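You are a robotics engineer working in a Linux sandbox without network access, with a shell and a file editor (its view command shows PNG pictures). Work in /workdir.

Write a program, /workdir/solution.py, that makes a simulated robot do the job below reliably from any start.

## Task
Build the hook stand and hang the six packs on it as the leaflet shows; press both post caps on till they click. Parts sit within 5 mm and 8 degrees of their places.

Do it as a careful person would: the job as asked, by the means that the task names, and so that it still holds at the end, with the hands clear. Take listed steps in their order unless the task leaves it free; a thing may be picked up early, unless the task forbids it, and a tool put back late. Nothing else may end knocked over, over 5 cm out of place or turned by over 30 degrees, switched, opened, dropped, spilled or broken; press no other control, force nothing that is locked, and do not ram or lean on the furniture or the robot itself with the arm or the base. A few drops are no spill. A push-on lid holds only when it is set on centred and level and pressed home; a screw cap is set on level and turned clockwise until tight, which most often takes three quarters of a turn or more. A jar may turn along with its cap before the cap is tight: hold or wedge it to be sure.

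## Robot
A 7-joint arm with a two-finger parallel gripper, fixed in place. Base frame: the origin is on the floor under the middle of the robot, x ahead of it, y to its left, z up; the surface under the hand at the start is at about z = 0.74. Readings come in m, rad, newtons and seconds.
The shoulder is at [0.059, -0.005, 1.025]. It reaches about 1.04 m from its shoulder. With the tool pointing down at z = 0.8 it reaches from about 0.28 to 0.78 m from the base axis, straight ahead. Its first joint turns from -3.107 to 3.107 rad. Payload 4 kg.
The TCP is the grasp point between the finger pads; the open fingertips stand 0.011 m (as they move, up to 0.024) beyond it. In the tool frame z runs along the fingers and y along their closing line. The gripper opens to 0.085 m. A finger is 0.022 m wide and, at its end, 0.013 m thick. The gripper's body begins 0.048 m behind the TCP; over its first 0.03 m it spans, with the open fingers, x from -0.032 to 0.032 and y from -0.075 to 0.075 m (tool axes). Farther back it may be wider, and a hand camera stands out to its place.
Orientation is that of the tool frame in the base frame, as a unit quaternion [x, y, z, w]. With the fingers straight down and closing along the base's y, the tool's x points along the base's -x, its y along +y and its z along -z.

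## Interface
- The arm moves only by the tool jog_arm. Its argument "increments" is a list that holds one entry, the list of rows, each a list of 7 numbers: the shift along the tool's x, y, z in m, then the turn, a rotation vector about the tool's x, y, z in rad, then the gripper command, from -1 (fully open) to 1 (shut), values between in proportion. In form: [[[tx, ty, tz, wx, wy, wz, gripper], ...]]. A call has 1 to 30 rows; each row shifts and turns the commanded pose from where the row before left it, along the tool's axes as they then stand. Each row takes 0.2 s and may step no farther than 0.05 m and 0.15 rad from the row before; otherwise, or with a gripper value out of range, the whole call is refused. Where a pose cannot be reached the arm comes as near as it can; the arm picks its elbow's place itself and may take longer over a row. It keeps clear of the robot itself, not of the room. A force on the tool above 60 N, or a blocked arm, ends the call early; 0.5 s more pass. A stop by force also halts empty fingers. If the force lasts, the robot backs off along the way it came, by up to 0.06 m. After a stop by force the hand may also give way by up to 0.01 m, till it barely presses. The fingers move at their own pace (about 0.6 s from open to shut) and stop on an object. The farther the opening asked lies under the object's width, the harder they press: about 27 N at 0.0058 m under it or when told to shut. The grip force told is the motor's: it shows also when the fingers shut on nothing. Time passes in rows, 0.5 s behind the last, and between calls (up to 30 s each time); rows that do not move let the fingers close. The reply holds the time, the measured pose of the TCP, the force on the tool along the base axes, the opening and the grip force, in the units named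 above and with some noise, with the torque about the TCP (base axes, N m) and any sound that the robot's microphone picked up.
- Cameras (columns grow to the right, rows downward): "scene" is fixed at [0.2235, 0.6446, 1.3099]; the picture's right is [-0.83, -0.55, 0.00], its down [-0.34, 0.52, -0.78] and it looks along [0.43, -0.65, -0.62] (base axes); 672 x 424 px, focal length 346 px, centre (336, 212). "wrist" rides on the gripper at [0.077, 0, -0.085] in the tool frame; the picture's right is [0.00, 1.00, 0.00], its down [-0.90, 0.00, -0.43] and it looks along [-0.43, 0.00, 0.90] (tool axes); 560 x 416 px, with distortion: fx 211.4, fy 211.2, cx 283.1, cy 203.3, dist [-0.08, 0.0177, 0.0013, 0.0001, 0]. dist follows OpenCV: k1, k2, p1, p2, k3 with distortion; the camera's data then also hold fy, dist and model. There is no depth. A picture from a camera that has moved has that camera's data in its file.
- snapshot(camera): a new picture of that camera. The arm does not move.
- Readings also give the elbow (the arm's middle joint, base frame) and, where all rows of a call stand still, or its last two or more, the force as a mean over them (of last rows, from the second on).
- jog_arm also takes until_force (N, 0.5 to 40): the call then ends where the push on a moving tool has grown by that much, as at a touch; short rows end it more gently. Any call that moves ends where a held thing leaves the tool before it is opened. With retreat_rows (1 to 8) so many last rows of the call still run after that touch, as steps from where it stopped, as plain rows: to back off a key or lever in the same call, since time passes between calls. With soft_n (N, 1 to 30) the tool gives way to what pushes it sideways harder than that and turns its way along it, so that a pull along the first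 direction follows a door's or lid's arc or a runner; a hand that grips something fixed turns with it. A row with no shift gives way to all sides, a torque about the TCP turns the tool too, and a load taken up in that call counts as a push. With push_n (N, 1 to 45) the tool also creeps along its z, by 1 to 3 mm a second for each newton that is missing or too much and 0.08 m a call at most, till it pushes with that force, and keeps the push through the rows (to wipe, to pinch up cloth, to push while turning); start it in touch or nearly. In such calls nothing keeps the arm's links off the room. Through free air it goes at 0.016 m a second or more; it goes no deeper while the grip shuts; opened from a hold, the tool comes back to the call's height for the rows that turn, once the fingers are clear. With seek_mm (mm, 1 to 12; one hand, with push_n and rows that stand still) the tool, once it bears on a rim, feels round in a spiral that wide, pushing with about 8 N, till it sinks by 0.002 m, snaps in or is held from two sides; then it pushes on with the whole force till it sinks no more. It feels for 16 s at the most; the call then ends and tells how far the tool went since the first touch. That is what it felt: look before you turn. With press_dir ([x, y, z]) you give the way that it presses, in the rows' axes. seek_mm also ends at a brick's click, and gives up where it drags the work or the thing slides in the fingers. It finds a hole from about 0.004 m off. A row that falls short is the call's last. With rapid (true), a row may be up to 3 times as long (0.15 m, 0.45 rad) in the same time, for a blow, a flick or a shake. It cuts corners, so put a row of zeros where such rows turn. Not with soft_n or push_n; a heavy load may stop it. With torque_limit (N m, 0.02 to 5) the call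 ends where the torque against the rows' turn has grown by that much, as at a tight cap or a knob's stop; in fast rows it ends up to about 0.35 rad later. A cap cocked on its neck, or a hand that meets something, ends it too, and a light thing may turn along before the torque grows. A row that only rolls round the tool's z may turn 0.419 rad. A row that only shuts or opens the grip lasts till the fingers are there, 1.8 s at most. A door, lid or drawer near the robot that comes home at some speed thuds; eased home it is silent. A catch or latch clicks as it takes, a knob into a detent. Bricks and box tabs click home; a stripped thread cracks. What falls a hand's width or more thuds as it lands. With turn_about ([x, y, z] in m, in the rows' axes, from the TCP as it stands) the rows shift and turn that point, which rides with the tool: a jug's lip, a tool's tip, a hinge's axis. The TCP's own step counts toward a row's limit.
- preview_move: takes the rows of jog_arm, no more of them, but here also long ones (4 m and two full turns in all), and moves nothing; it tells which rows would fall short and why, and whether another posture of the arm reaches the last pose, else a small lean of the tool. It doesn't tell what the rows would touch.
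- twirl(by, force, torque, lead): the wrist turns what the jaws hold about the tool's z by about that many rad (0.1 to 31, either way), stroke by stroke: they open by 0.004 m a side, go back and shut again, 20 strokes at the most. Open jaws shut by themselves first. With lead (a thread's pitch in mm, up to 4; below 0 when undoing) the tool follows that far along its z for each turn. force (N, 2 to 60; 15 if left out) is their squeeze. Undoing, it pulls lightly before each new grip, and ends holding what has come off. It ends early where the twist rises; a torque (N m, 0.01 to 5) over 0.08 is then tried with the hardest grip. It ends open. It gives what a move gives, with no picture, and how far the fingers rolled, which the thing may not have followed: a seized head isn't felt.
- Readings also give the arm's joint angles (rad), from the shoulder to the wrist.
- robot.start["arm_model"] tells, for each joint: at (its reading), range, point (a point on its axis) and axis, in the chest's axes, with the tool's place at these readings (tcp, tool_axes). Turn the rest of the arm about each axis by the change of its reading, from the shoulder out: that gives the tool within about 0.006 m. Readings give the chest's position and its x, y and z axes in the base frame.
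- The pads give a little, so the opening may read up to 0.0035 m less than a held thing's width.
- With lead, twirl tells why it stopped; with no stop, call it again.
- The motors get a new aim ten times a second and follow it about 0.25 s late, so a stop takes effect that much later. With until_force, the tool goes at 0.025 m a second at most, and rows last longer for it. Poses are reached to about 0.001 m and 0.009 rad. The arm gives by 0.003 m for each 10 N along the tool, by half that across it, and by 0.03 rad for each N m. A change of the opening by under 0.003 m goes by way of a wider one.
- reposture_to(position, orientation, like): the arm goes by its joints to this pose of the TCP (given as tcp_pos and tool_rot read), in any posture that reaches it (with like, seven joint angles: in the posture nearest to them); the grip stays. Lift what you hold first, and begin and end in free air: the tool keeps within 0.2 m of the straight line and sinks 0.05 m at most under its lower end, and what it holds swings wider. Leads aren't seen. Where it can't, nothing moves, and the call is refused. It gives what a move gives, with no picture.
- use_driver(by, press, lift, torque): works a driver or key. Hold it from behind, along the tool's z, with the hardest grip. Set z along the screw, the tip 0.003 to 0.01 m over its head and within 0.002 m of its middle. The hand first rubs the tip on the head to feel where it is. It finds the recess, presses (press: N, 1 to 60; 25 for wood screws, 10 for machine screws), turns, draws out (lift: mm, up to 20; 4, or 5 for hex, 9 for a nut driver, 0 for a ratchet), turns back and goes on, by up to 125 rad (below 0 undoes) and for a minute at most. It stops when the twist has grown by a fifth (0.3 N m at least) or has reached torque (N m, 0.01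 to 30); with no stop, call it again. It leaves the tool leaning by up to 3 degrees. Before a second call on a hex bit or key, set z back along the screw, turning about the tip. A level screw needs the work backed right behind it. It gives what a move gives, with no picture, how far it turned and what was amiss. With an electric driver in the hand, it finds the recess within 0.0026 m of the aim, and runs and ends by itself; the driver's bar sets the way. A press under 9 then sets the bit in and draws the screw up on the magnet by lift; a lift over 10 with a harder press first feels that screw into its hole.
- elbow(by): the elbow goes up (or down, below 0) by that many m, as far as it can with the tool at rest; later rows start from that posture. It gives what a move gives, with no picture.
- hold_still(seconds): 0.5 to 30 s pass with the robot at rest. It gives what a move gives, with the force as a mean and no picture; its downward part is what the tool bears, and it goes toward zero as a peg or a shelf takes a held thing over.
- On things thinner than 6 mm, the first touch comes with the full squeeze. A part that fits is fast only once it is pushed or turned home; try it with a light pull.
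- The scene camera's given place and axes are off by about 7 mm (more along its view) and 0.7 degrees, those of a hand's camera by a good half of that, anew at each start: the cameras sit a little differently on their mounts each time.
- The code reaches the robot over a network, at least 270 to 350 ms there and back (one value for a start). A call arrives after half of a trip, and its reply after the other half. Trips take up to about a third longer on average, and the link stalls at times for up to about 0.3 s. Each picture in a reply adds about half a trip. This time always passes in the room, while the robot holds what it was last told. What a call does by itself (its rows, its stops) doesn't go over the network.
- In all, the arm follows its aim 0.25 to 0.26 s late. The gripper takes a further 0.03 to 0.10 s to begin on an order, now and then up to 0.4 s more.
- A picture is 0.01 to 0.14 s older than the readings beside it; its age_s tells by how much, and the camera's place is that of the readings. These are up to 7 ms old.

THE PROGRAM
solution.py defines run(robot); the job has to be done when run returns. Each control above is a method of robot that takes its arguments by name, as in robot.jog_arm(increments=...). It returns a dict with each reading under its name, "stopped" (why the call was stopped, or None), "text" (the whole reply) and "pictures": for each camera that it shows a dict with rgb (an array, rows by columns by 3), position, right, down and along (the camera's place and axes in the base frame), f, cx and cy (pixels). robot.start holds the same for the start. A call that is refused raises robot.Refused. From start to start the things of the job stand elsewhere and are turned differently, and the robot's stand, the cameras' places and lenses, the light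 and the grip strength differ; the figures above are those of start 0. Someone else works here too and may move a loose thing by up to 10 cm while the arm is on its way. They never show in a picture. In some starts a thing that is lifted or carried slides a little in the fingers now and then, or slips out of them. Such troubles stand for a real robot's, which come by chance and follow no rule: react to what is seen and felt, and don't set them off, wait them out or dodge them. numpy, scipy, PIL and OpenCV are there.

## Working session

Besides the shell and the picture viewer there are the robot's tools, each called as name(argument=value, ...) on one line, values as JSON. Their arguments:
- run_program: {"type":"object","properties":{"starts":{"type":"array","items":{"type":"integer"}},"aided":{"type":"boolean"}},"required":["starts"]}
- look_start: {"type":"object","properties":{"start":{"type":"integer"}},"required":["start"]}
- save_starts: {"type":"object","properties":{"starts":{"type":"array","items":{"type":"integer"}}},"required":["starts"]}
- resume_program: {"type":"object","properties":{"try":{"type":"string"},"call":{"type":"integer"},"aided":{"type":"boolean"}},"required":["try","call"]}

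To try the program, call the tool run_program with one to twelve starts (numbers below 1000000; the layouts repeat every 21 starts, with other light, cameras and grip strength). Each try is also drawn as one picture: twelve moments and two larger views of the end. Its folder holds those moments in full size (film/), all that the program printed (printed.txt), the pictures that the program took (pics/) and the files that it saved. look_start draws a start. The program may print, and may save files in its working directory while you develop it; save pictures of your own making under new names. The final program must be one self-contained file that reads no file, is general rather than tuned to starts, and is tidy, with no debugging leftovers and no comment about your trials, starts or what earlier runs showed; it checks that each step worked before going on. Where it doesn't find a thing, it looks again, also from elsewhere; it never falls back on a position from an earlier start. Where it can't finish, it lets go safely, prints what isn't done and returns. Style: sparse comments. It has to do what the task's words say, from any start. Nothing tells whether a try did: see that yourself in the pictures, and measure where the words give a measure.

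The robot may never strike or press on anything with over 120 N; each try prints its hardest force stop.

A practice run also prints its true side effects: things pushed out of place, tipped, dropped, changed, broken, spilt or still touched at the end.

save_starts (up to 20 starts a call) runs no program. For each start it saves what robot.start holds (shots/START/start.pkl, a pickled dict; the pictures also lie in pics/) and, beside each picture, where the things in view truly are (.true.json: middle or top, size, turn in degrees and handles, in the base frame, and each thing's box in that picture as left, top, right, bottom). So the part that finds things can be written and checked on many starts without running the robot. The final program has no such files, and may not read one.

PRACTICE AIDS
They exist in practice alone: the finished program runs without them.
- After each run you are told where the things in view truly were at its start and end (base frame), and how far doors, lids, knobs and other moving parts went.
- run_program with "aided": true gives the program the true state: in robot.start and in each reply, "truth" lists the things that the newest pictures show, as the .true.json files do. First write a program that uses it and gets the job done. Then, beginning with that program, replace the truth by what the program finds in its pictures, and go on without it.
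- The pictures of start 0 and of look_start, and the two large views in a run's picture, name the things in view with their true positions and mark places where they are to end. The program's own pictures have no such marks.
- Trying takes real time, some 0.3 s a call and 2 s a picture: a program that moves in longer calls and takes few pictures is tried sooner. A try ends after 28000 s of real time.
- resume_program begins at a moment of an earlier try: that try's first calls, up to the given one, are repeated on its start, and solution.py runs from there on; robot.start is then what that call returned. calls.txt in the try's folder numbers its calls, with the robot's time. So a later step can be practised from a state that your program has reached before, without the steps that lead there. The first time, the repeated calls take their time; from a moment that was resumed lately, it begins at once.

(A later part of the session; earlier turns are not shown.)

View /workdir/tmp/a.png

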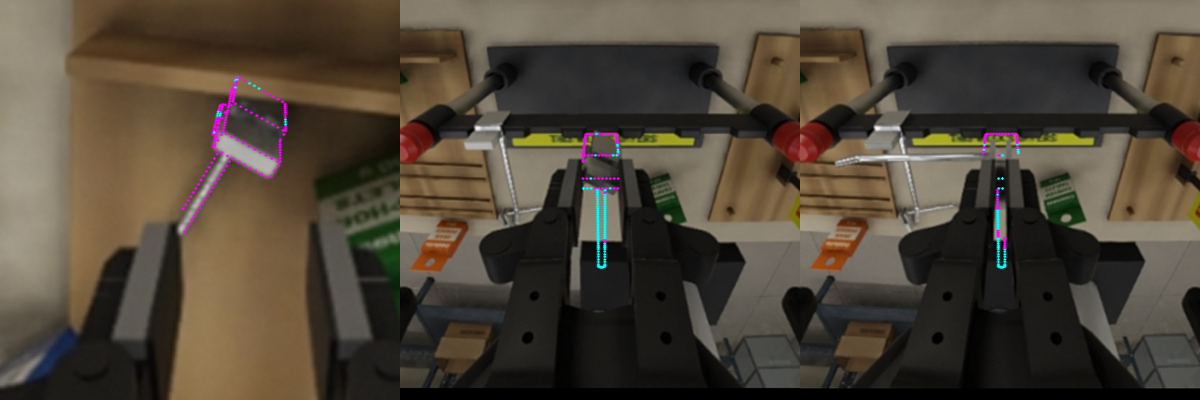

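```bash
cd /workdir && cp -r src tmp/src_bak7 && wc -l src/*.py && free -m
```

```text
    98 src/a_geom.py
   192 src/b_models.py
   326 src/c_vision.py
   248 src/c_x_find.py
    91 src/d_kin.py
    64 src/e_world.py
   248 src/f_arm.py
    81 src/g_grips.py
   264 src/h_job.py
   614 src/i_work.py
  2226 total
               total        used        free      shared  buff/cache   available
Mem:            3987         357        3096          13         756        3629
Swap:              0           0           0
```

```bash
cd /workdir && cat src/a_geom.py src/b_models.py
```

```text
"""Builds the hook stand and hangs the six packs on it as the leaflet shows."""
import contextlib
import functools
import itertools

import cv2
import numpy as np
from scipy import ndimage
from scipy.sparse import csgraph
from scipy.spatial import ConvexHull
from scipy.spatial.transform import Rotation

MM = 1e-3
DEG = np.pi / 180
X, Y, Z = np.eye(3)
TABLE = 0.74


# ---------------------------------------------------------------- poses

def unit(v):
    v = np.asarray(v, float)
    return v / np.maximum(np.linalg.norm(v, axis=-1, keepdims=True), 1e-12)


def pose(p=(0, 0, 0), R=np.eye(3)):
    p, R = np.asarray(p, float), np.asarray(R, float)
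    T = np.zeros(np.broadcast_shapes(p.shape[:-1], R.shape[:-2]) + (4, 4))
    T[..., :3, :3], T[..., :3, 3], T[..., 3, 3] = R, p, 1
    return T


def turn(vector):
    return Rotation.from_rotvec(vector).as_matrix()


def rot(axis, angle):
    return pose(R=turn(np.multiply.outer(angle, axis)))


def at(x=0.0, y=0.0, z=0.0):
    """A shift given in millimetres."""
    return pose(np.array([x, y, z]) * MM)


def inv(T):
    R = np.swapaxes(T[..., :3, :3], -1, -2)
    return pose(-(R @ T[..., :3, 3:])[..., 0], R)


def apply(T, points):
    points = np.asarray(points, float)
    if points.ndim == 1:
        return T[..., :3, :3] @ points + T[..., :3, 3]
    return points @ np.swapaxes(T[..., :3, :3], -1, -2) + T[..., None, :3, 3]


def shifted(T, d):
    return pose(d) @ T


def lifted(T, mm):
    return shifted(T, Z * mm * MM)


def twist(T):
    return np.r_[T[:3, 3], Rotation.from_matrix(T[:3, :3]).as_rotvec()]


def untwist(x):
    return pose(x[..., :3], turn(x[..., 3:]))


def apart(A, B):
    x = twist(inv(A) @ B)
    return np.linalg.norm(x[:3]), np.linalg.norm(x[3:])


def heading(v):
    return np.arctan2(v[..., 1], v[..., 0])


def wrap(angle):
    return (angle + np.pi) % (2 * np.pi) - np.pi


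def axes_from(z, x):
    z = unit(z)
    x = unit(x - z * (z @ x))
    return np.array([x, np.cross(z, x), z]).T


def between(A, B, n):
    """The n poses that lead evenly from A to B."""
    s = np.arange(1, n + 1)[:, None] / n
    x = twist(inv(A) @ B)
    return A @ untwist(s * x)


# ---------------------------------------------------------------- shapes (given in millimetres)

class Solid:
    """A convex piece: its faces as half-spaces, and its edges with the faces that meet there."""

    def __init__(self, corners):
        self.corners = np.asarray(corners, float).reshape(-1, 3) * MM
        hull = ConvexHull(self.corners)
        eq = hull.equations
        same = (eq[:, :3] @ eq[:, :3].T > 1 - 1e-7).argmax(1)
        self.planes = eq[np.unique(same)]
        self.triangles, self.normals = self.corners[hull.simplices], eq[:, :3]
        self.edges = [(*self.corners[np.delete(hull.simplices[i], k)], eq[i, :3], eq[j, :3])
                      for i, row in enumerate(hull.neighbors) for k, j in enumerate(row) if same[i] < same[j]]
        self.outline = np.concatenate([np.linspace(a, b, 2 + int(np.linalg.norm(b - a) / 0.04)) for a, b, _, _ in self.edges])


def box(x, y, z):
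    span = [v if isinstance(v, tuple) else (-v, v) for v in (x, y, z)]
    return Solid(list(itertools.product(*span)))


def rod(points, radii, sides=20):
    """A round piece with the given radii at the given points of its axis."""
    points = np.array(points, float)
    angle = np.arange(sides) * 2 * np.pi / sides
    ring = np.c_[np.cos(angle), np.sin(angle)] @ axes_from(points[-1] - points[0], X)[:, :2].T * 1.005
    return Solid(points[:, None] + ring * np.reshape(radii, (-1, 1, 1)))


def upright(x, y, heights, radii):
    return rod([(x, y, z) for z in heights], radii)


def slab(half, outline, x=0):
    return Solid([(x + s * half, y, z) for s in (-1, 1) for y, z in outline])


class Shape:
    """A set of solids with points along their edges and over their faces.

    Marks are printed edges: (point, point, face normal, way out of the part's colour).
    """

    def __init__(self, solids, marks=(), step=2.5, patch=6.0, paint=None):
        self.solids = solids
        self.planes = np.concatenate([s.planes for s in solids])
        self.first = np.cumsum([0] + [len(s.planes) for s in solids[:-1]])
        self.corners = np.concatenate([s.corners for s in solids])
        self.centre = (self.corners.min(0) + self.corners.max(0)) / 2
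        self.radius = np.linalg.norm(self.corners - self.centre, axis=1).max()
        if step:
            self._sample_edges(marks, step * MM)
        if patch:
            self._sample_faces(patch * MM, paint)

    def depth(self, points):
        return np.maximum.reduceat(points @ self.planes[:, :3].T + self.planes[:, 3], self.first, axis=1)

    def _sample_edges(self, marks, step):
        rows = []
        lines = [(k, *e) for k, s in enumerate(self.solids) for e in s.edges]
        for k, a, b, n, m in lines + [(-1, np.array(a) * MM, np.array(b) * MM, n, m) for a, b, n, m in marks]:
            count = max(1, round(np.linalg.norm(b - a) / step))
            rows += [np.r_[a + (b - a) * (i + 0.5) / count, unit(b - a), n, m, k] for i in range(count)]
        rows = np.array(rows)
        depth = self.depth(rows[:, :3])
        depth[np.arange(len(rows)), rows[:, 12].astype(int)] = 1
        rows = rows[(depth.min(1) > 0.1 * MM) | (rows[:, 12] < 0)]
        self.edge, self.along, self.side_a, self.side_b = np.split(rows[:, :12], 4, axis=1)
        self.mark = rows[:, 12] < 0
        self.sharp = (self.side_a * self.side_b).sum(1) < 0.8

    def _sample_faces(self, patch, paint):
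        rows = []
        for k, s in enumerate(self.solids):
            area = np.linalg.norm(np.cross(*np.swapaxes(s.triangles[:, 1:] - s.triangles[:, :1], 0, 1)), axis=1) / 2
            count = max(4, round(area.sum() / patch ** 2))
            i = np.arange(count) + 0.5
            face = np.searchsorted(np.cumsum(area), i / count * area.sum())
            u, v = np.sqrt(i * 0.7548777 % 1)[:, None], (i * 0.5698403 % 1)[:, None]
            a, b, c = np.swapaxes(s.triangles[face], 0, 1)
            p = a * (1 - u) + u * (b * (1 - v) + c * v)
            depth = self.depth(p)
            depth[:, k] = 1
            rows.append(np.c_[p, s.normals[face] * area.sum() / count][depth.min(1) > 0.1 * MM])
        self.skin, self.skin_area = np.split(np.concatenate(rows), 2, axis=1)
        self.tint = paint(self.skin / MM, unit(self.skin_area)) if paint else np.ones(len(self.skin))

    def blocks(self, eye, points, grow=0.0, short=1.5 * MM):
        """Which of the sight lines from eye to the points pass through the shape."""
        ray = points - eye
        rate = ray @ self.planes[:, :3].T
        rate[np.abs(rate) < 1e-12] = 1e-12
        t = -(self.planes[:, :3] @ eye + self.planes[:, 3] - grow) / rate
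        enter = np.maximum.reduceat(np.where(rate < 0, t, 0), self.first, axis=1)
        leave = np.minimum.reduceat(np.where(rate > 0, t, np.inf), self.first, axis=1)
        return ((enter < leave) & (enter < 1 - short / np.linalg.norm(ray, axis=1)[:, None])).any(1)


def ring_marks(centre, radius, normal, sides=16):
    R = axes_from(normal, X)
    angle = np.arange(2 * sides + 1) * np.pi / sides
    way = np.c_[np.cos(angle), np.sin(angle)] @ R[:, :2].T
    points = np.array(centre) + way * radius / np.cos(np.pi / sides)
    return [(points[i], points[i + 2], normal, -way[i + 1]) for i in range(0, 2 * sides, 2)]


POST_X, POST_Y, PLATE, SOCKET_TOP = 128, 40, 6, 46
POST_Z, BAR_Z, CAP_Z, CLIP_Z, PACK_Z = 8, 157, 191, 159, 79
POST_LENGTH, SHOULDER = 194, 150
NOTCH_FLOOR, CLIP_DEPTH = 24, 22
HOLE_Z, HOLE_RADIUS, ROD_RADIUS = 83, 7, 2.5
ROD = np.array([[0, -6.4, 8], [0, -88.4, 8], [0, -100.5, 15]])

BASE = Shape([box(150, 75, (0, PLATE))] + [upright(s * POST_X, POST_Y, (PLATE, SOCKET_TOP), 15) for s in (-1, 1)],
             step=5, patch=0)
STRIP = Shape([box(135, (-69, -47), (PLATE - 0.1, PLATE))], step=5, patch=8)
POST = Shape([upright(0, 0, (0, SHOULDER), 8), upright(0, 0, (SHOULDER, POST_LENGTH - 5, POST_LENGTH), (5, 5, 3))], step=4)
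BAR = Shape([box(117, 3, (0, NOTCH_FLOOR))] + [upright(s * POST_X, 0, (0, 30), 11.5) for s in (-1, 1)]
            + [Solid([(x, y, z) for y in (-3, 3) for x, z in
                      ((a, NOTCH_FLOOR), (b, NOTCH_FLOOR), (a + 2, 29), (b - 2, 29))])
               for a, b in ((-119, -91), (-69, -51), (-29, -11), (11, 29), (51, 69), (91, 119))], step=4)
CAP = Shape([upright(0, 0, (0, 16, 20), (11, 11, 7))], patch=4)
HOOK = Shape([slab(9.5, [(s * 6.4, 0), (s * 5.6, 0), (s * 3.4, 4), (s * 3.4, CLIP_DEPTH), (s * 6.4, CLIP_DEPTH)])
              for s in (-1, 1)]
             + [box(9.5, 6.4, (CLIP_DEPTH, 25)), box(9.5, 3, (25, 41)),
                rod(ROD[:2], ROD_RADIUS), rod(ROD[1:], ROD_RADIUS)], step=2, patch=4)
PACK = Shape([box(25, 10, (0, 66)), box(25, 1, (66, 98))],
             [m for s in (-1, 1) for m in ring_marks((0, s, HOLE_Z), HOLE_RADIUS, s * Y)
              + [((-24, s * 10, z), (24, s * 10, z), s * Y, way) for z, way in ((18, Z), (46, -Z))]],
             paint=lambda p, n: 1.0 - (np.abs(n[:, 1]) > 0.9) * ((p[:, 2] < 66) | (np.hypot(p[:, 0], p[:, 2] - HOLE_Z) < HOLE_RADIUS)))
PRINT = Shape([box(25, 10, (0, 66))], step=0, patch=9, paint=lambda p, n: 0.8 * (np.abs(n[:, 1]) > 0.9))
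SIGN = Shape([box(95, 2, (47, 97))] + [box((x - w, x + w), d, z) for x in (-40, 40)
                                       for w, d, z in ((10, 6.4, (0, 25)), (6, 3, (25, 47)))], step=0)
SIGN_FACE = Shape([box(95, 2, (47, 97))], [((-94, 2 * s, z), (94, 2 * s, z), s * Y, way) for s in (-1, 1) for z, way in ((83, Z), (97, -Z))],
                  step=4, patch=8, paint=lambda p, n: 1.0 - (np.abs(n[:, 1]) > 0.9) * (p[:, 2] > 83))
BAR_IN_PLACE = Shape([Solid(s.corners / MM + (0, POST_Y, BAR_Z)) for s in BAR.solids], step=4, patch=0)
CAPS_IN_PLACE = Shape([Solid(CAP.corners / MM + (x, POST_Y, CAP_Z)) for x in (-POST_X, POST_X)], patch=0)
PLATE_FACE = Shape([box(150, (-45, 75), (0, PLATE))], step=0, patch=14)


def bulk(*solids):
    return Shape(solids, step=0, patch=0)


TRAY_FACE = Shape([box(160, 115, (0, 8))], step=8, patch=25)
TRAY = bulk(box(160, 115, (0, 8)), box((127, 133), 106, (8, 48)), *[box((x - 2, x + 2), 110, (8, 12)) for x in (-41, -68, -111, -139)])
RACK = bulk(box((-95, 145), (165, 275), (0, 12)), *[box((x - 4, x + 4), (163, 277), (8, 64)) for x in range(-75, 126, 50)])
SHELVES = bulk(box((-75, 160), (310, 800), (0, 450)), box((-175, -75), (335, 800), (0, 300)), box((230, 450), (345, 800), (0, 300)))
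NEXT_BENCH = bulk(box((-220, 700), (-1500, -830), (0, 70)))
BOARD_FACE = Shape([box(160, 100, (0, 8))], step=8, patch=25)
HOLDERS = [at(x, -62, 8) for x in (40, 120)]
BOARD = bulk(box(160, 100, (0, 8)), box(62, (2, 8), (8, 34)), *[upright(x, 70, (8, 34), 5) for x in (-128, 128)],
             *[upright(x, -62, (8, 34), 13) for x in (40, 120)])


def on_sheet(y, up, **options):
    return Shape([Solid([(0.45 * s + d, v, 0.893 * s) for v in y for s in up for d in (0, 0.5)])], **options)


PANEL = on_sheet((-168, -32), (13, 83), step=5, patch=10)
MARGIN = on_sheet((-25, 40), (5, 90), step=0, patch=14)
LEAFLET = bulk(Solid([(x, y, z) for y in (-213, 213) for x, z in ((-4, 0), (128, 270), (195, 0))]))
GROUND = bulk(box(3000, 3000, (-100, 0)))


def finger_tip(opening):
    """How far the fingertips stand beyond the TCP, in mm, at an opening in mm."""
    return np.sqrt(57.5 ** 2 - (opening / 2 - 5.7) ** 2) - 33


def link(half, a, b, r):
    angle = np.arange(8) * np.pi / 4
    return slab(half, [(y + r * np.cos(t), z + r * np.sin(t)) for y, z in (a, b) for t in angle])


MOUNT = pose(np.array([77, 0, -84.6]) * MM, axes_from([-0.4303, 0, 0.9027], Y))


def hand_solids(opening):
    a, tip = opening / 2, finger_tip(opening)
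    finger = [slab(11, [(a, tip), (a + 8, tip), (a + 13, tip - 5), (a + 13, tip - 38), (a, tip - 38)]),
              slab(14, [(a + 2, tip - 36), (a + 14, tip - 30), (a + 32, tip - 49), (a + 28, tip - 57), (a + 2, tip - 50)]),
              link(19.5, (13.2, -77.5), (a + 7.5, tip - 45), 7.5),
              link(14, (62, -89.5), (68, -39), 6.5), link(11, (30.6, -83.5), (62, -89.5), 7)]
    camera = Solid(apply(MOUNT, box(18, 22, (-28, -1)).corners) / MM)
    return (finger + [Solid(s.corners * [1, -1, 1] / MM) for s in finger]
            + [box(30, 38, (-100, -56)), rod([(0, 0, -85), (0, 0, -150)], (38, 44), 12), camera,
               box((35, 80), 22, (-135, -108)), box((40, 82), 46, (-190, -135)), box((-58, -35), 20, (-135, -95))])
```

```bash
cd /workdir && cat src/c_vision.py
```

```text
# ---------------------------------------------------------------- pictures

def soft(x, edge, width):
    return np.clip((x - edge) / width + 0.5, 0, 1)


# For each colour: a plain contrast that falls at its border, and how surely a pixel has it.
CONTRAST = {
    'blue': lambda r, g, b: b - r,
    'green': lambda r, g, b: g - (r + r + b) / 3,
    'orange': lambda r, g, b: r - g,
    'red': lambda r, g, b: r - g,
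    'yellow': lambda r, g, b: (g - b) * 0.8,
    'dark': lambda r, g, b: -(r + g) / 2,
    'wood': lambda r, g, b: (r - b) - 0.25 * r,
}
MATCH = {
    'blue': lambda r, g, b: soft((b - r) / (b + 15), 0.27, 0.2) * soft((b - g) / (b + 15), 0.15, 0.15),
    'green': lambda r, g, b: soft((g - np.maximum(r, b)) / (g + 15), 0.15, 0.16),
    'orange': lambda r, g, b: soft((r - g - 0.6 * (g - b)) / (r + 15), 0.135, 0.08) * soft((g - b) / (r + 15), 0.12, 0.08),
    'blue print': lambda r, g, b: soft((b - r) / (b + 15), 0.12, 0.12),
    'green print': lambda r, g, b: soft((g - r) / (g + 15), 0.04, 0.08) * soft((g - b) / (g + 15), 0.05, 0.06),
    'orange print': lambda r, g, b: soft((r - g) / (r + 15), 0.16, 0.1) * soft((r - g) / (np.abs(r - b) + 4), 0.5, 0.08),
    'red': lambda r, g, b: soft((r - g) / (r + 15), 0.42, 0.2) * (1 - soft((g - b) / (r + 15), 0.14, 0.08)),
    'yellow': lambda r, g, b: soft((g - b - 1.5 * np.maximum(r - g, 0)) / (g + 15), 0.27, 0.12)
    * soft((r - g + 0.2 * (g - b)) / (g + 15), -0.05, 0.06),
    'dark': lambda r, g, b: (1 - soft(r, 95, 40)) * (1 - soft(np.abs(r - b) + np.abs(r - g), 42, 20)),
    'slate': lambda r, g, b: (1 - soft(r, 140, 40)) * (1 - soft(np.abs(r - b) + np.abs(r - g), 18, 14)),
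    'wood': lambda r, g, b: soft((r - b) / (r + 10), 0.3, 0.12) * (1 - soft(np.abs((r - g) / (r + 10) - 0.21), 0.15, 0.06)),
    'paper': lambda r, g, b: soft(b / (r + 1), 0.89, 0.05) * soft(g, 95, 40),
}
VIVID = ('blue', 'green', 'orange', 'red', 'yellow')
HANDS = {}
RANDOM = np.random.default_rng(0)


def hand_shape(opening):
    key = int(round(opening))
    if key not in HANDS:
        HANDS[key] = Shape(hand_solids(key), step=0, patch=0)
    return HANDS[key]


class Lens:
    """What is learnt about the hand camera: how it really sits, its colour gains and what the fingers hide."""

    def __init__(self):
        self.fix, self.gain, self.hidden = np.eye(4), np.ones(3, np.float32), {}


class Picture:
    def __init__(self, data, lens, opening=85.0):
        self.raw, self.lens, self.opening = np.ascontiguousarray(data['rgb'], np.uint8), lens, opening
        self.given = pose(data['position'], axes_from(data['along'], np.array(data['right'])))
        self.focal = np.array([data['f'], data.get('fy', data['f'])])
        self.middle = np.array([data['cx'], data['cy']])
        self.dist = np.array(data.get('dist', np.zeros(5)), float)

    @property
    def T(self):
        return self.given @ self.lens.fix

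    @property
    def tool(self):
        return self.given @ inv(MOUNT)

    def channels(self, blur):
        return cv2.split(cv2.GaussianBlur(self.raw * self.lens.gain, (0, 0), blur))

    @functools.lru_cache(24)
    def contrast(self, colour):
        rgb = self.raw * self.lens.gain
        return CONTRAST[colour](*cv2.split(rgb)) if colour else rgb

    @functools.lru_cache(30)
    def matches(self):
        rgb = self.channels(0.6)
        return {colour: np.uint8(255 * match(*rgb)) for colour, match in MATCH.items()}

    def match(self, *colours):
        return np.maximum.reduce([self.matches()[colour] for colour in colours]) / np.float32(255)

    def chrome(self):
        """Bare metal mirrors the ceiling, so it shows as narrow streaks that are bluer than the bench."""
        r, g, b = self.channels(0.7)
        blue = (b + 8) / (0.6 * r + 0.4 * g + 8)
        width = int(np.clip(self.focal[0] * 0.011 / (self.T[2, 3] - TABLE), 4, 20)) * 2 + 1
        around, dim = (cv2.morphologyEx(v, cv2.MORPH_OPEN, np.ones((width, width), np.uint8)) for v in (blue, g))
        on_bench = soft(blue - around, 0.03 + 0.3 * np.maximum(0.86 - around, 0), 0.04) * soft(blue, 0.72, 0.1)
        return np.maximum(on_bench * soft(g, 95, 30), soft(g / (dim + 10), 1.45, 0.3) * soft(blue, 0.92, 0.06) * soft(g, 85, 30))

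    def evidence(self, colour):
        """From 1 where a pixel has the colour to -1 where it has not; 0 where something may stand in front."""
        match = self.chrome() if colour == 'chrome' else self.match(colour)
        own = colour.split()[0]
        if own != colour:
            width = int(np.clip(self.focal[0] * 0.012 / (self.T[2, 3] - TABLE - 0.03), 3, 30)) * 2 + 1
            match = np.maximum(cv2.morphologyEx(match, cv2.MORPH_CLOSE, np.ones((width, width), np.uint8)), 0.4 * self.match('paper'))
        front = self.match(*[c for c in VIVID + ('dark',) * (own in ('wood', 'paper')) if c != own])
        front = cv2.dilate(front, np.ones((3, 3))) * (1 - match * (colour in VIVID))
        return (2 * match - 1) * self.clear * (1 - front)

    def pixels(self, points):
        T = self.T
        return self.project(*np.moveaxis((points - T[:3, 3]) @ T[:3, :3], -1, 0))

    def project(self, x, y, z):
        scale = 1 / np.maximum(z, 1e-3)
        x, y = x * scale, y * scale
        rr = np.minimum(x * x + y * y, 9)
        k1, k2, p1, p2, k3, fx, fy, cx, cy = np.r_[self.dist, self.focal, self.middle].tolist()
        gain = 1 + rr * (k1 + rr * (k2 + rr * k3)) + 2 * (p1 * y + p2 * x)
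        uv = np.stack([(x * gain + p2 * rr) * fx + cx, (y * gain + p1 * rr) * fy + cy], -1)
        uv[rr >= 9] = -1e4
        return uv

    def rays(self, uv):
        flat = cv2.undistortPointsIter((np.reshape(uv, (-1, 1, 2)) - self.middle) / self.focal, np.eye(3), self.dist,
                                       None, None, (3, 20, 1e-8))[:, 0]
        return unit(np.c_[flat, np.ones(len(flat))])

    @staticmethod
    def sample(image, uv, outside=0.0):
        flat = uv.reshape(-1, 2).astype(np.float32)
        grid = np.resize(flat, (-(-len(flat) // 1024), 1024, 2))
        out = cv2.remap(image, grid, None, cv2.INTER_LINEAR, borderValue=(outside,) * 3)
        return out.reshape((-1,) + image.shape[2:])[:len(flat)].reshape(uv.shape[:-1] + image.shape[2:])

    @property
    def clear(self):
        """1 where the hand does not hide the room."""
        key = round(self.opening / 2) * 2
        if key not in self.lens.hidden:
            h, w = self.raw.shape[:2]
            uv = np.mgrid[:h // 4, :w // 4][::-1].reshape(2, -1).T * 4 + 1.5
            eye = MOUNT @ self.lens.fix
            free = ~bulk(*hand_shape(key).solids[:12]).blocks(eye[:3, 3], apply(eye, self.rays(uv)), 2.5 * MM)
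            self.lens.hidden[key] = cv2.resize(free.reshape(h // 4, w // 4).astype(np.float32), (w, h))
        return self.lens.hidden[key]

    def in_frame(self, uv, border=3):
        h, w = self.raw.shape[:2]
        return (uv[..., 0] > border) & (uv[..., 0] < w - 1 - border) & (uv[..., 1] > border) & (uv[..., 1] < h - 1 - border)

    def hides(self, points, others=()):
        eye = self.T[:3, 3]
        hidden = self.sample(self.clear, self.pixels(points)) < 0.999 if len(points) else np.zeros(0, bool)
        if hidden.any():
            back = inv(self.tool)
            hidden[hidden] = hand_shape(self.opening).blocks(apply(back, eye + 0.01 * self.T[:3, 2]), apply(back, points[hidden]), 1 * MM, 0)
        rays = unit(points - eye)
        for shape, T in others:
            to = apply(T, shape.centre) - eye
            near = to @ to - (rays @ to) ** 2 < (shape.radius + 2 * MM) ** 2
            if near.any():
                back = inv(T)
                hidden[near] |= shape.blocks(apply(back, eye), apply(back, points[near]), 1 * MM, 3 * MM)
        return hidden


# ---------------------------------------------------------------- fitting shapes to pictures

def edge_profiles(shape, colour, T, pic, steps, others):
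    """The shape's visible edge points, how each shifts across its edge in the picture as it moves, and
    how strong an edge the picture has at the given pixel offsets from it."""
    colour = colour if colour in CONTRAST else None
    eye = apply(inv(T), pic.T[:3, 3])
    sight = shape.edge - eye
    front_a, front_b = (shape.side_a * sight).sum(1) < 0, (shape.side_b * sight).sum(1) < 0
    rim = (front_a != front_b) & ~shape.mark
    crease = front_a & front_b & shape.sharp & ~shape.mark & (colour is None)
    keep = np.nonzero(rim | crease | shape.mark & ((shape.side_a * unit(sight)).sum(1) < -0.2))[0]
    keep = keep[pic.in_frame(pic.pixels(apply(T, shape.edge[keep])))]
    across = np.cross(unit(sight[keep]), shape.along[keep])
    wide = np.linalg.norm(across, axis=1) > 0.25
    keep, across = keep[wide], unit(across[wide])
    out = np.where(shape.mark[keep, None], shape.side_b[keep], shape.side_a[keep] + shape.side_b[keep])
    across *= np.sign((across * out).sum(1))[:, None]
    local = shape.edge[keep]
    seen = ~shape.blocks(eye, local, -0.1 * MM) & ~pic.hides(apply(T, local), others)
    if colour:
        seen &= shape.mark[keep] | ~shape.blocks(eye, local + across * 1.5 * MM, short=-1)
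    points, keep, across = apply(T, local[seen]), keep[seen], across[seen] @ T[:3, :3].T
    if not len(points):
        return points, points, np.zeros((0, len(steps)), np.float32)
    uv = pic.pixels(points)
    slope = np.stack([pic.pixels(points + d * 1e-5) - uv for d in np.eye(3)], -1) / 1e-5
    tangent = unit(np.einsum('nij,nj->ni', slope, shape.along[keep] @ T[:3, :3].T))
    normal = tangent[:, ::-1] * [1, -1]
    normal *= np.sign(np.einsum('ni,nij,nj->n', normal, slope, across))[:, None]
    spots = uv[:, None] + steps[:, None] * normal[:, None]
    profile = sum(pic.sample(pic.contrast(colour), spots + side * tangent[:, None]) for side in (-1, 0, 1)) / 3
    rise = ndimage.gaussian_filter1d(profile, 1.2, axis=1, order=1, mode='nearest') * 2
    response = np.maximum(-rise, 0) if colour else np.sqrt((rise ** 2).mean(2))
    return points, np.einsum('ni,nij->nj', normal, slope), response * pic.in_frame(spots, 2)


def pixel_steps(span):
    return np.arange(-np.ceil(span) - 2, np.ceil(span) + 2.1, 0.5, dtype=np.float32)


def edge_matches(shape, colour, T, pic, span, others=()):
    """Like edge_profiles, but gives the offset and the firmness of the best edge within span pixels."""
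    steps = pixel_steps(span)
    points, slope, response = edge_profiles(shape, colour, T, pic, steps, others)
    before, here, after, steps = response[:, :-2], response[:, 1:-1], response[:, 2:], steps[1:-1]
    peak = (here >= before) & (here > after) & (np.abs(steps) <= span)
    merit = (peak * here) ** (1.0 if colour in CONTRAST else 0.5) * np.exp(-(steps / span) ** 2)
    i, k = np.arange(len(points)), merit.argmax(1)
    a, b, c = before[i, k], here[i, k], after[i, k]
    offset = steps[k] + 0.25 * np.clip((a - c) / np.minimum(a - 2 * b + c, -1e-6), -1, 1)
    return points, slope, offset, soft(b, 4, 5) * (merit[i, k] > 0)


def motion_rows(points, slope, T):
    g, p = slope @ T[:3, :3], apply(inv(T), points)
    return np.c_[g, np.cross(p, g)]


def robust_step(J, offset, weight, span, stiffness, pull, stops=None):
    """The motion that best explains the offsets; stops are rows and gaps that may not fall below zero."""
    x, scale, pressed = np.zeros(J.shape[1]), span, False
    rows, gaps = stops or (np.zeros((0, len(x))), np.zeros(0))
    for _ in range(5):
        w = weight / (1 + ((offset - J @ x) / scale) ** 2) ** 2
        pressed = pressed | (gaps + rows @ x < -0.3 * MM)
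        firm = rows.T * pressed * 3e8 / max(pressed.sum(), 1)
        x = np.linalg.solve((J.T * w) @ J + firm @ rows + np.diag(stiffness), (J.T * w) @ offset - firm @ gaps + pull)
        scale = max(scale * 0.7, 0.7)
    return x


def best_overlay(J, response, steps, sigma, stops):
    """The motion, of about sigma at most, that lays the edge points best on the picture's edges."""
    merit = (response / (response + 5)).astype(np.float32)
    first = np.arange(len(J))[:, None] * len(steps)
    J, rows, gaps = (J * sigma * 2).astype(np.float32), stops[0] * sigma, stops[1][:, None]
    found = []
    for _ in range(3):
        mean, spread = np.zeros(6), np.eye(6)
        for blur in np.geomspace(steps[-1] / 3, 0.5, 9):
            eased = cv2.GaussianBlur(cv2.dilate(merit, np.ones((1, 2 * int(blur) + 1))), (0, 1), 1.5 * blur)
            x = RANDOM.multivariate_normal(mean, spread, 200, method='cholesky').T
            k = np.clip(J @ x.astype(np.float32) + len(steps) / 2, 0, len(steps) - 1).astype(np.intp)
            score = eased.take(first + k).mean(0) - 0.004 * (x ** 2).sum(0) - 25 * np.maximum(-gaps - rows @ x, 0).max(0, initial=0)
            best = x[:, np.argsort(-score)[:20]]
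            mean, spread = best.mean(1), 0.85 * np.cov(best) + 0.2 * spread
        found.append((score.max(), mean * sigma))
    return max(found, key=lambda f: f[0])[1]


def fit(looks, T, pics, loose, frame=None, others=(), ground=None, reach=0):
    """Refines the pose T by the edges in the pictures; gives it and the share of its edges that were found.

    loose says in mm and degrees, along the axes of frame, how far the pose may well be off. With reach, a search
    over that many pixels comes first. ground gives the points of a pose that may not sink and their room below.
    """
    T, frame = (untwist(twist(A)) for A in (T, T if frame is None else frame))
    start, count = T, 0
    rel, sigma = inv(T) @ frame, np.array(loose) * np.repeat([MM, DEG], 3)
    for k, span in enumerate([reach] * bool(reach) + [3, 2, 2]):
        F, wide = T @ rel, reach and k == 0
        found = [edge_profiles(shape, colour, T, pic, pixel_steps(span), others) if wide else
                 edge_matches(shape, colour, T, pic, span, others) for shape, colour in looks for pic in pics]
        if sum(len(f[0]) for f in found) < 8:
            return start, 0.0
        points, slope, *seen = (np.concatenate(f) for f in zip(*found))
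        feet, gaps = ground(T) if ground else (np.zeros((0, 3)), np.zeros(0))
        J, stops = motion_rows(points, slope, F), (motion_rows(feet, np.tile(Z, (len(feet), 1)), F), gaps)
        if wide:
            some = slice(None, None, len(J) // 500 + 1)
            x = best_overlay(J[some], seen[0][some], pixel_steps(span), sigma, stops)
        else:
            x = robust_step(J, *seen, span * 0.6, 6 / sigma ** 2, 6 / sigma ** 2 * twist(inv(F) @ frame), stops)
        T, count = F @ untwist(x) @ inv(rel), max(count, len(J))
    slack = np.maximum(1, 0.6 * MM * np.linalg.norm(slope, axis=1))
    return T, float(seen[1] @ np.exp(-((seen[0] - J @ x) / slack) ** 2)) / count


def calibrate(lens, things, pics):
    """Finds how the hand camera sits, from things that lie flat on the table, seen from many sides."""
    poses = [T for _, T in things]
    for span in (8, 6, 4, 3, 2, 2, 2):
        blocks, offsets, weights = [], [], []
        for k, (looks, _) in enumerate(things):
            for (shape, colour), pic in itertools.product(looks, pics):
                points, slope, offset, firmness = edge_matches(shape, colour, poses[k], pic, span)
                J = np.zeros((len(points), 6 + 6 * len(things)))
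                J[:, :6] = -motion_rows(points, slope, pic.T)
                J[:, 6 + 6 * k:12 + 6 * k] = motion_rows(points, slope, poses[k])
                blocks.append(J), offsets.append(offset), weights.append(firmness)
        stiff = 6 / np.r_[3 * MM, 3 * MM, 6 * MM, [0.4 * DEG] * 3, [1, 1, 0.5 * MM, 0.1 * DEG, 0.1 * DEG, 1] * len(things)] ** 2
        error = np.concatenate([twist(inv(lens.fix))] + [
            twist(inv(T) @ pose([*T[:2, 3], TABLE]) @ rot(Z, heading(T[:3, 0]))) for T in poses])
        x = robust_step(*map(np.concatenate, (blocks, offsets, weights)), span * 0.6, stiff, stiff * error)
        lens.fix = lens.fix @ untwist(x[:6])
        poses = [T @ untwist(d) for T, d in zip(poses, x[6:].reshape(-1, 6))]
    lens.hidden.clear()
    return poses


def balance(lens, pics, points, floor=0.0):
    """Sets the camera's colour gains so that the bench at the points comes out in its usual beige.

    floor is the share of the points that may show the darker floor instead.
    """
    rgb = []
    for pic in pics:
        uv = pic.pixels(points)
        seen = pic.in_frame(uv) & (pic.sample(pic.clear, uv) > 0.99)
        rgb.append(pic.sample(cv2.blur(pic.raw.astype(np.float32), (3, 3)), uv)[seen])
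    rgb = np.concatenate(rgb) + 1
    hue = np.log(rgb[:, [0, 2]] / rgb[:, [1]])
    plain = (np.abs(hue - [0.1, -0.1]) < 0.25).all(1) & (rgb.max(1) < 250) & (rgb.min(1) > 55)
    if plain.sum() < 50:
        return
    plain &= rgb[:, 1] >= np.quantile(rgb[plain, 1], floor)
    rgb, hue = rgb[plain], hue[plain]
    counts, reds, blues = np.histogram2d(*hue.T, 50, ((-0.15, 0.35), (-0.35, 0.15)))
    counts = ndimage.gaussian_filter(counts, 1.5) * np.exp(-((blues[:-1] + 0.17) / 0.17) ** 2)
    i, j = np.unravel_index(counts.argmax(), counts.shape)
    bench = np.linalg.norm(hue - [reds[i] + 0.005, blues[j] + 0.005], axis=1) < 0.035
    lens.gain = (np.array([190, 180, 160]) / np.median(rgb[bench], 0)).astype(np.float32)
    Picture.contrast.cache_clear()
    Picture.matches.cache_clear()
```

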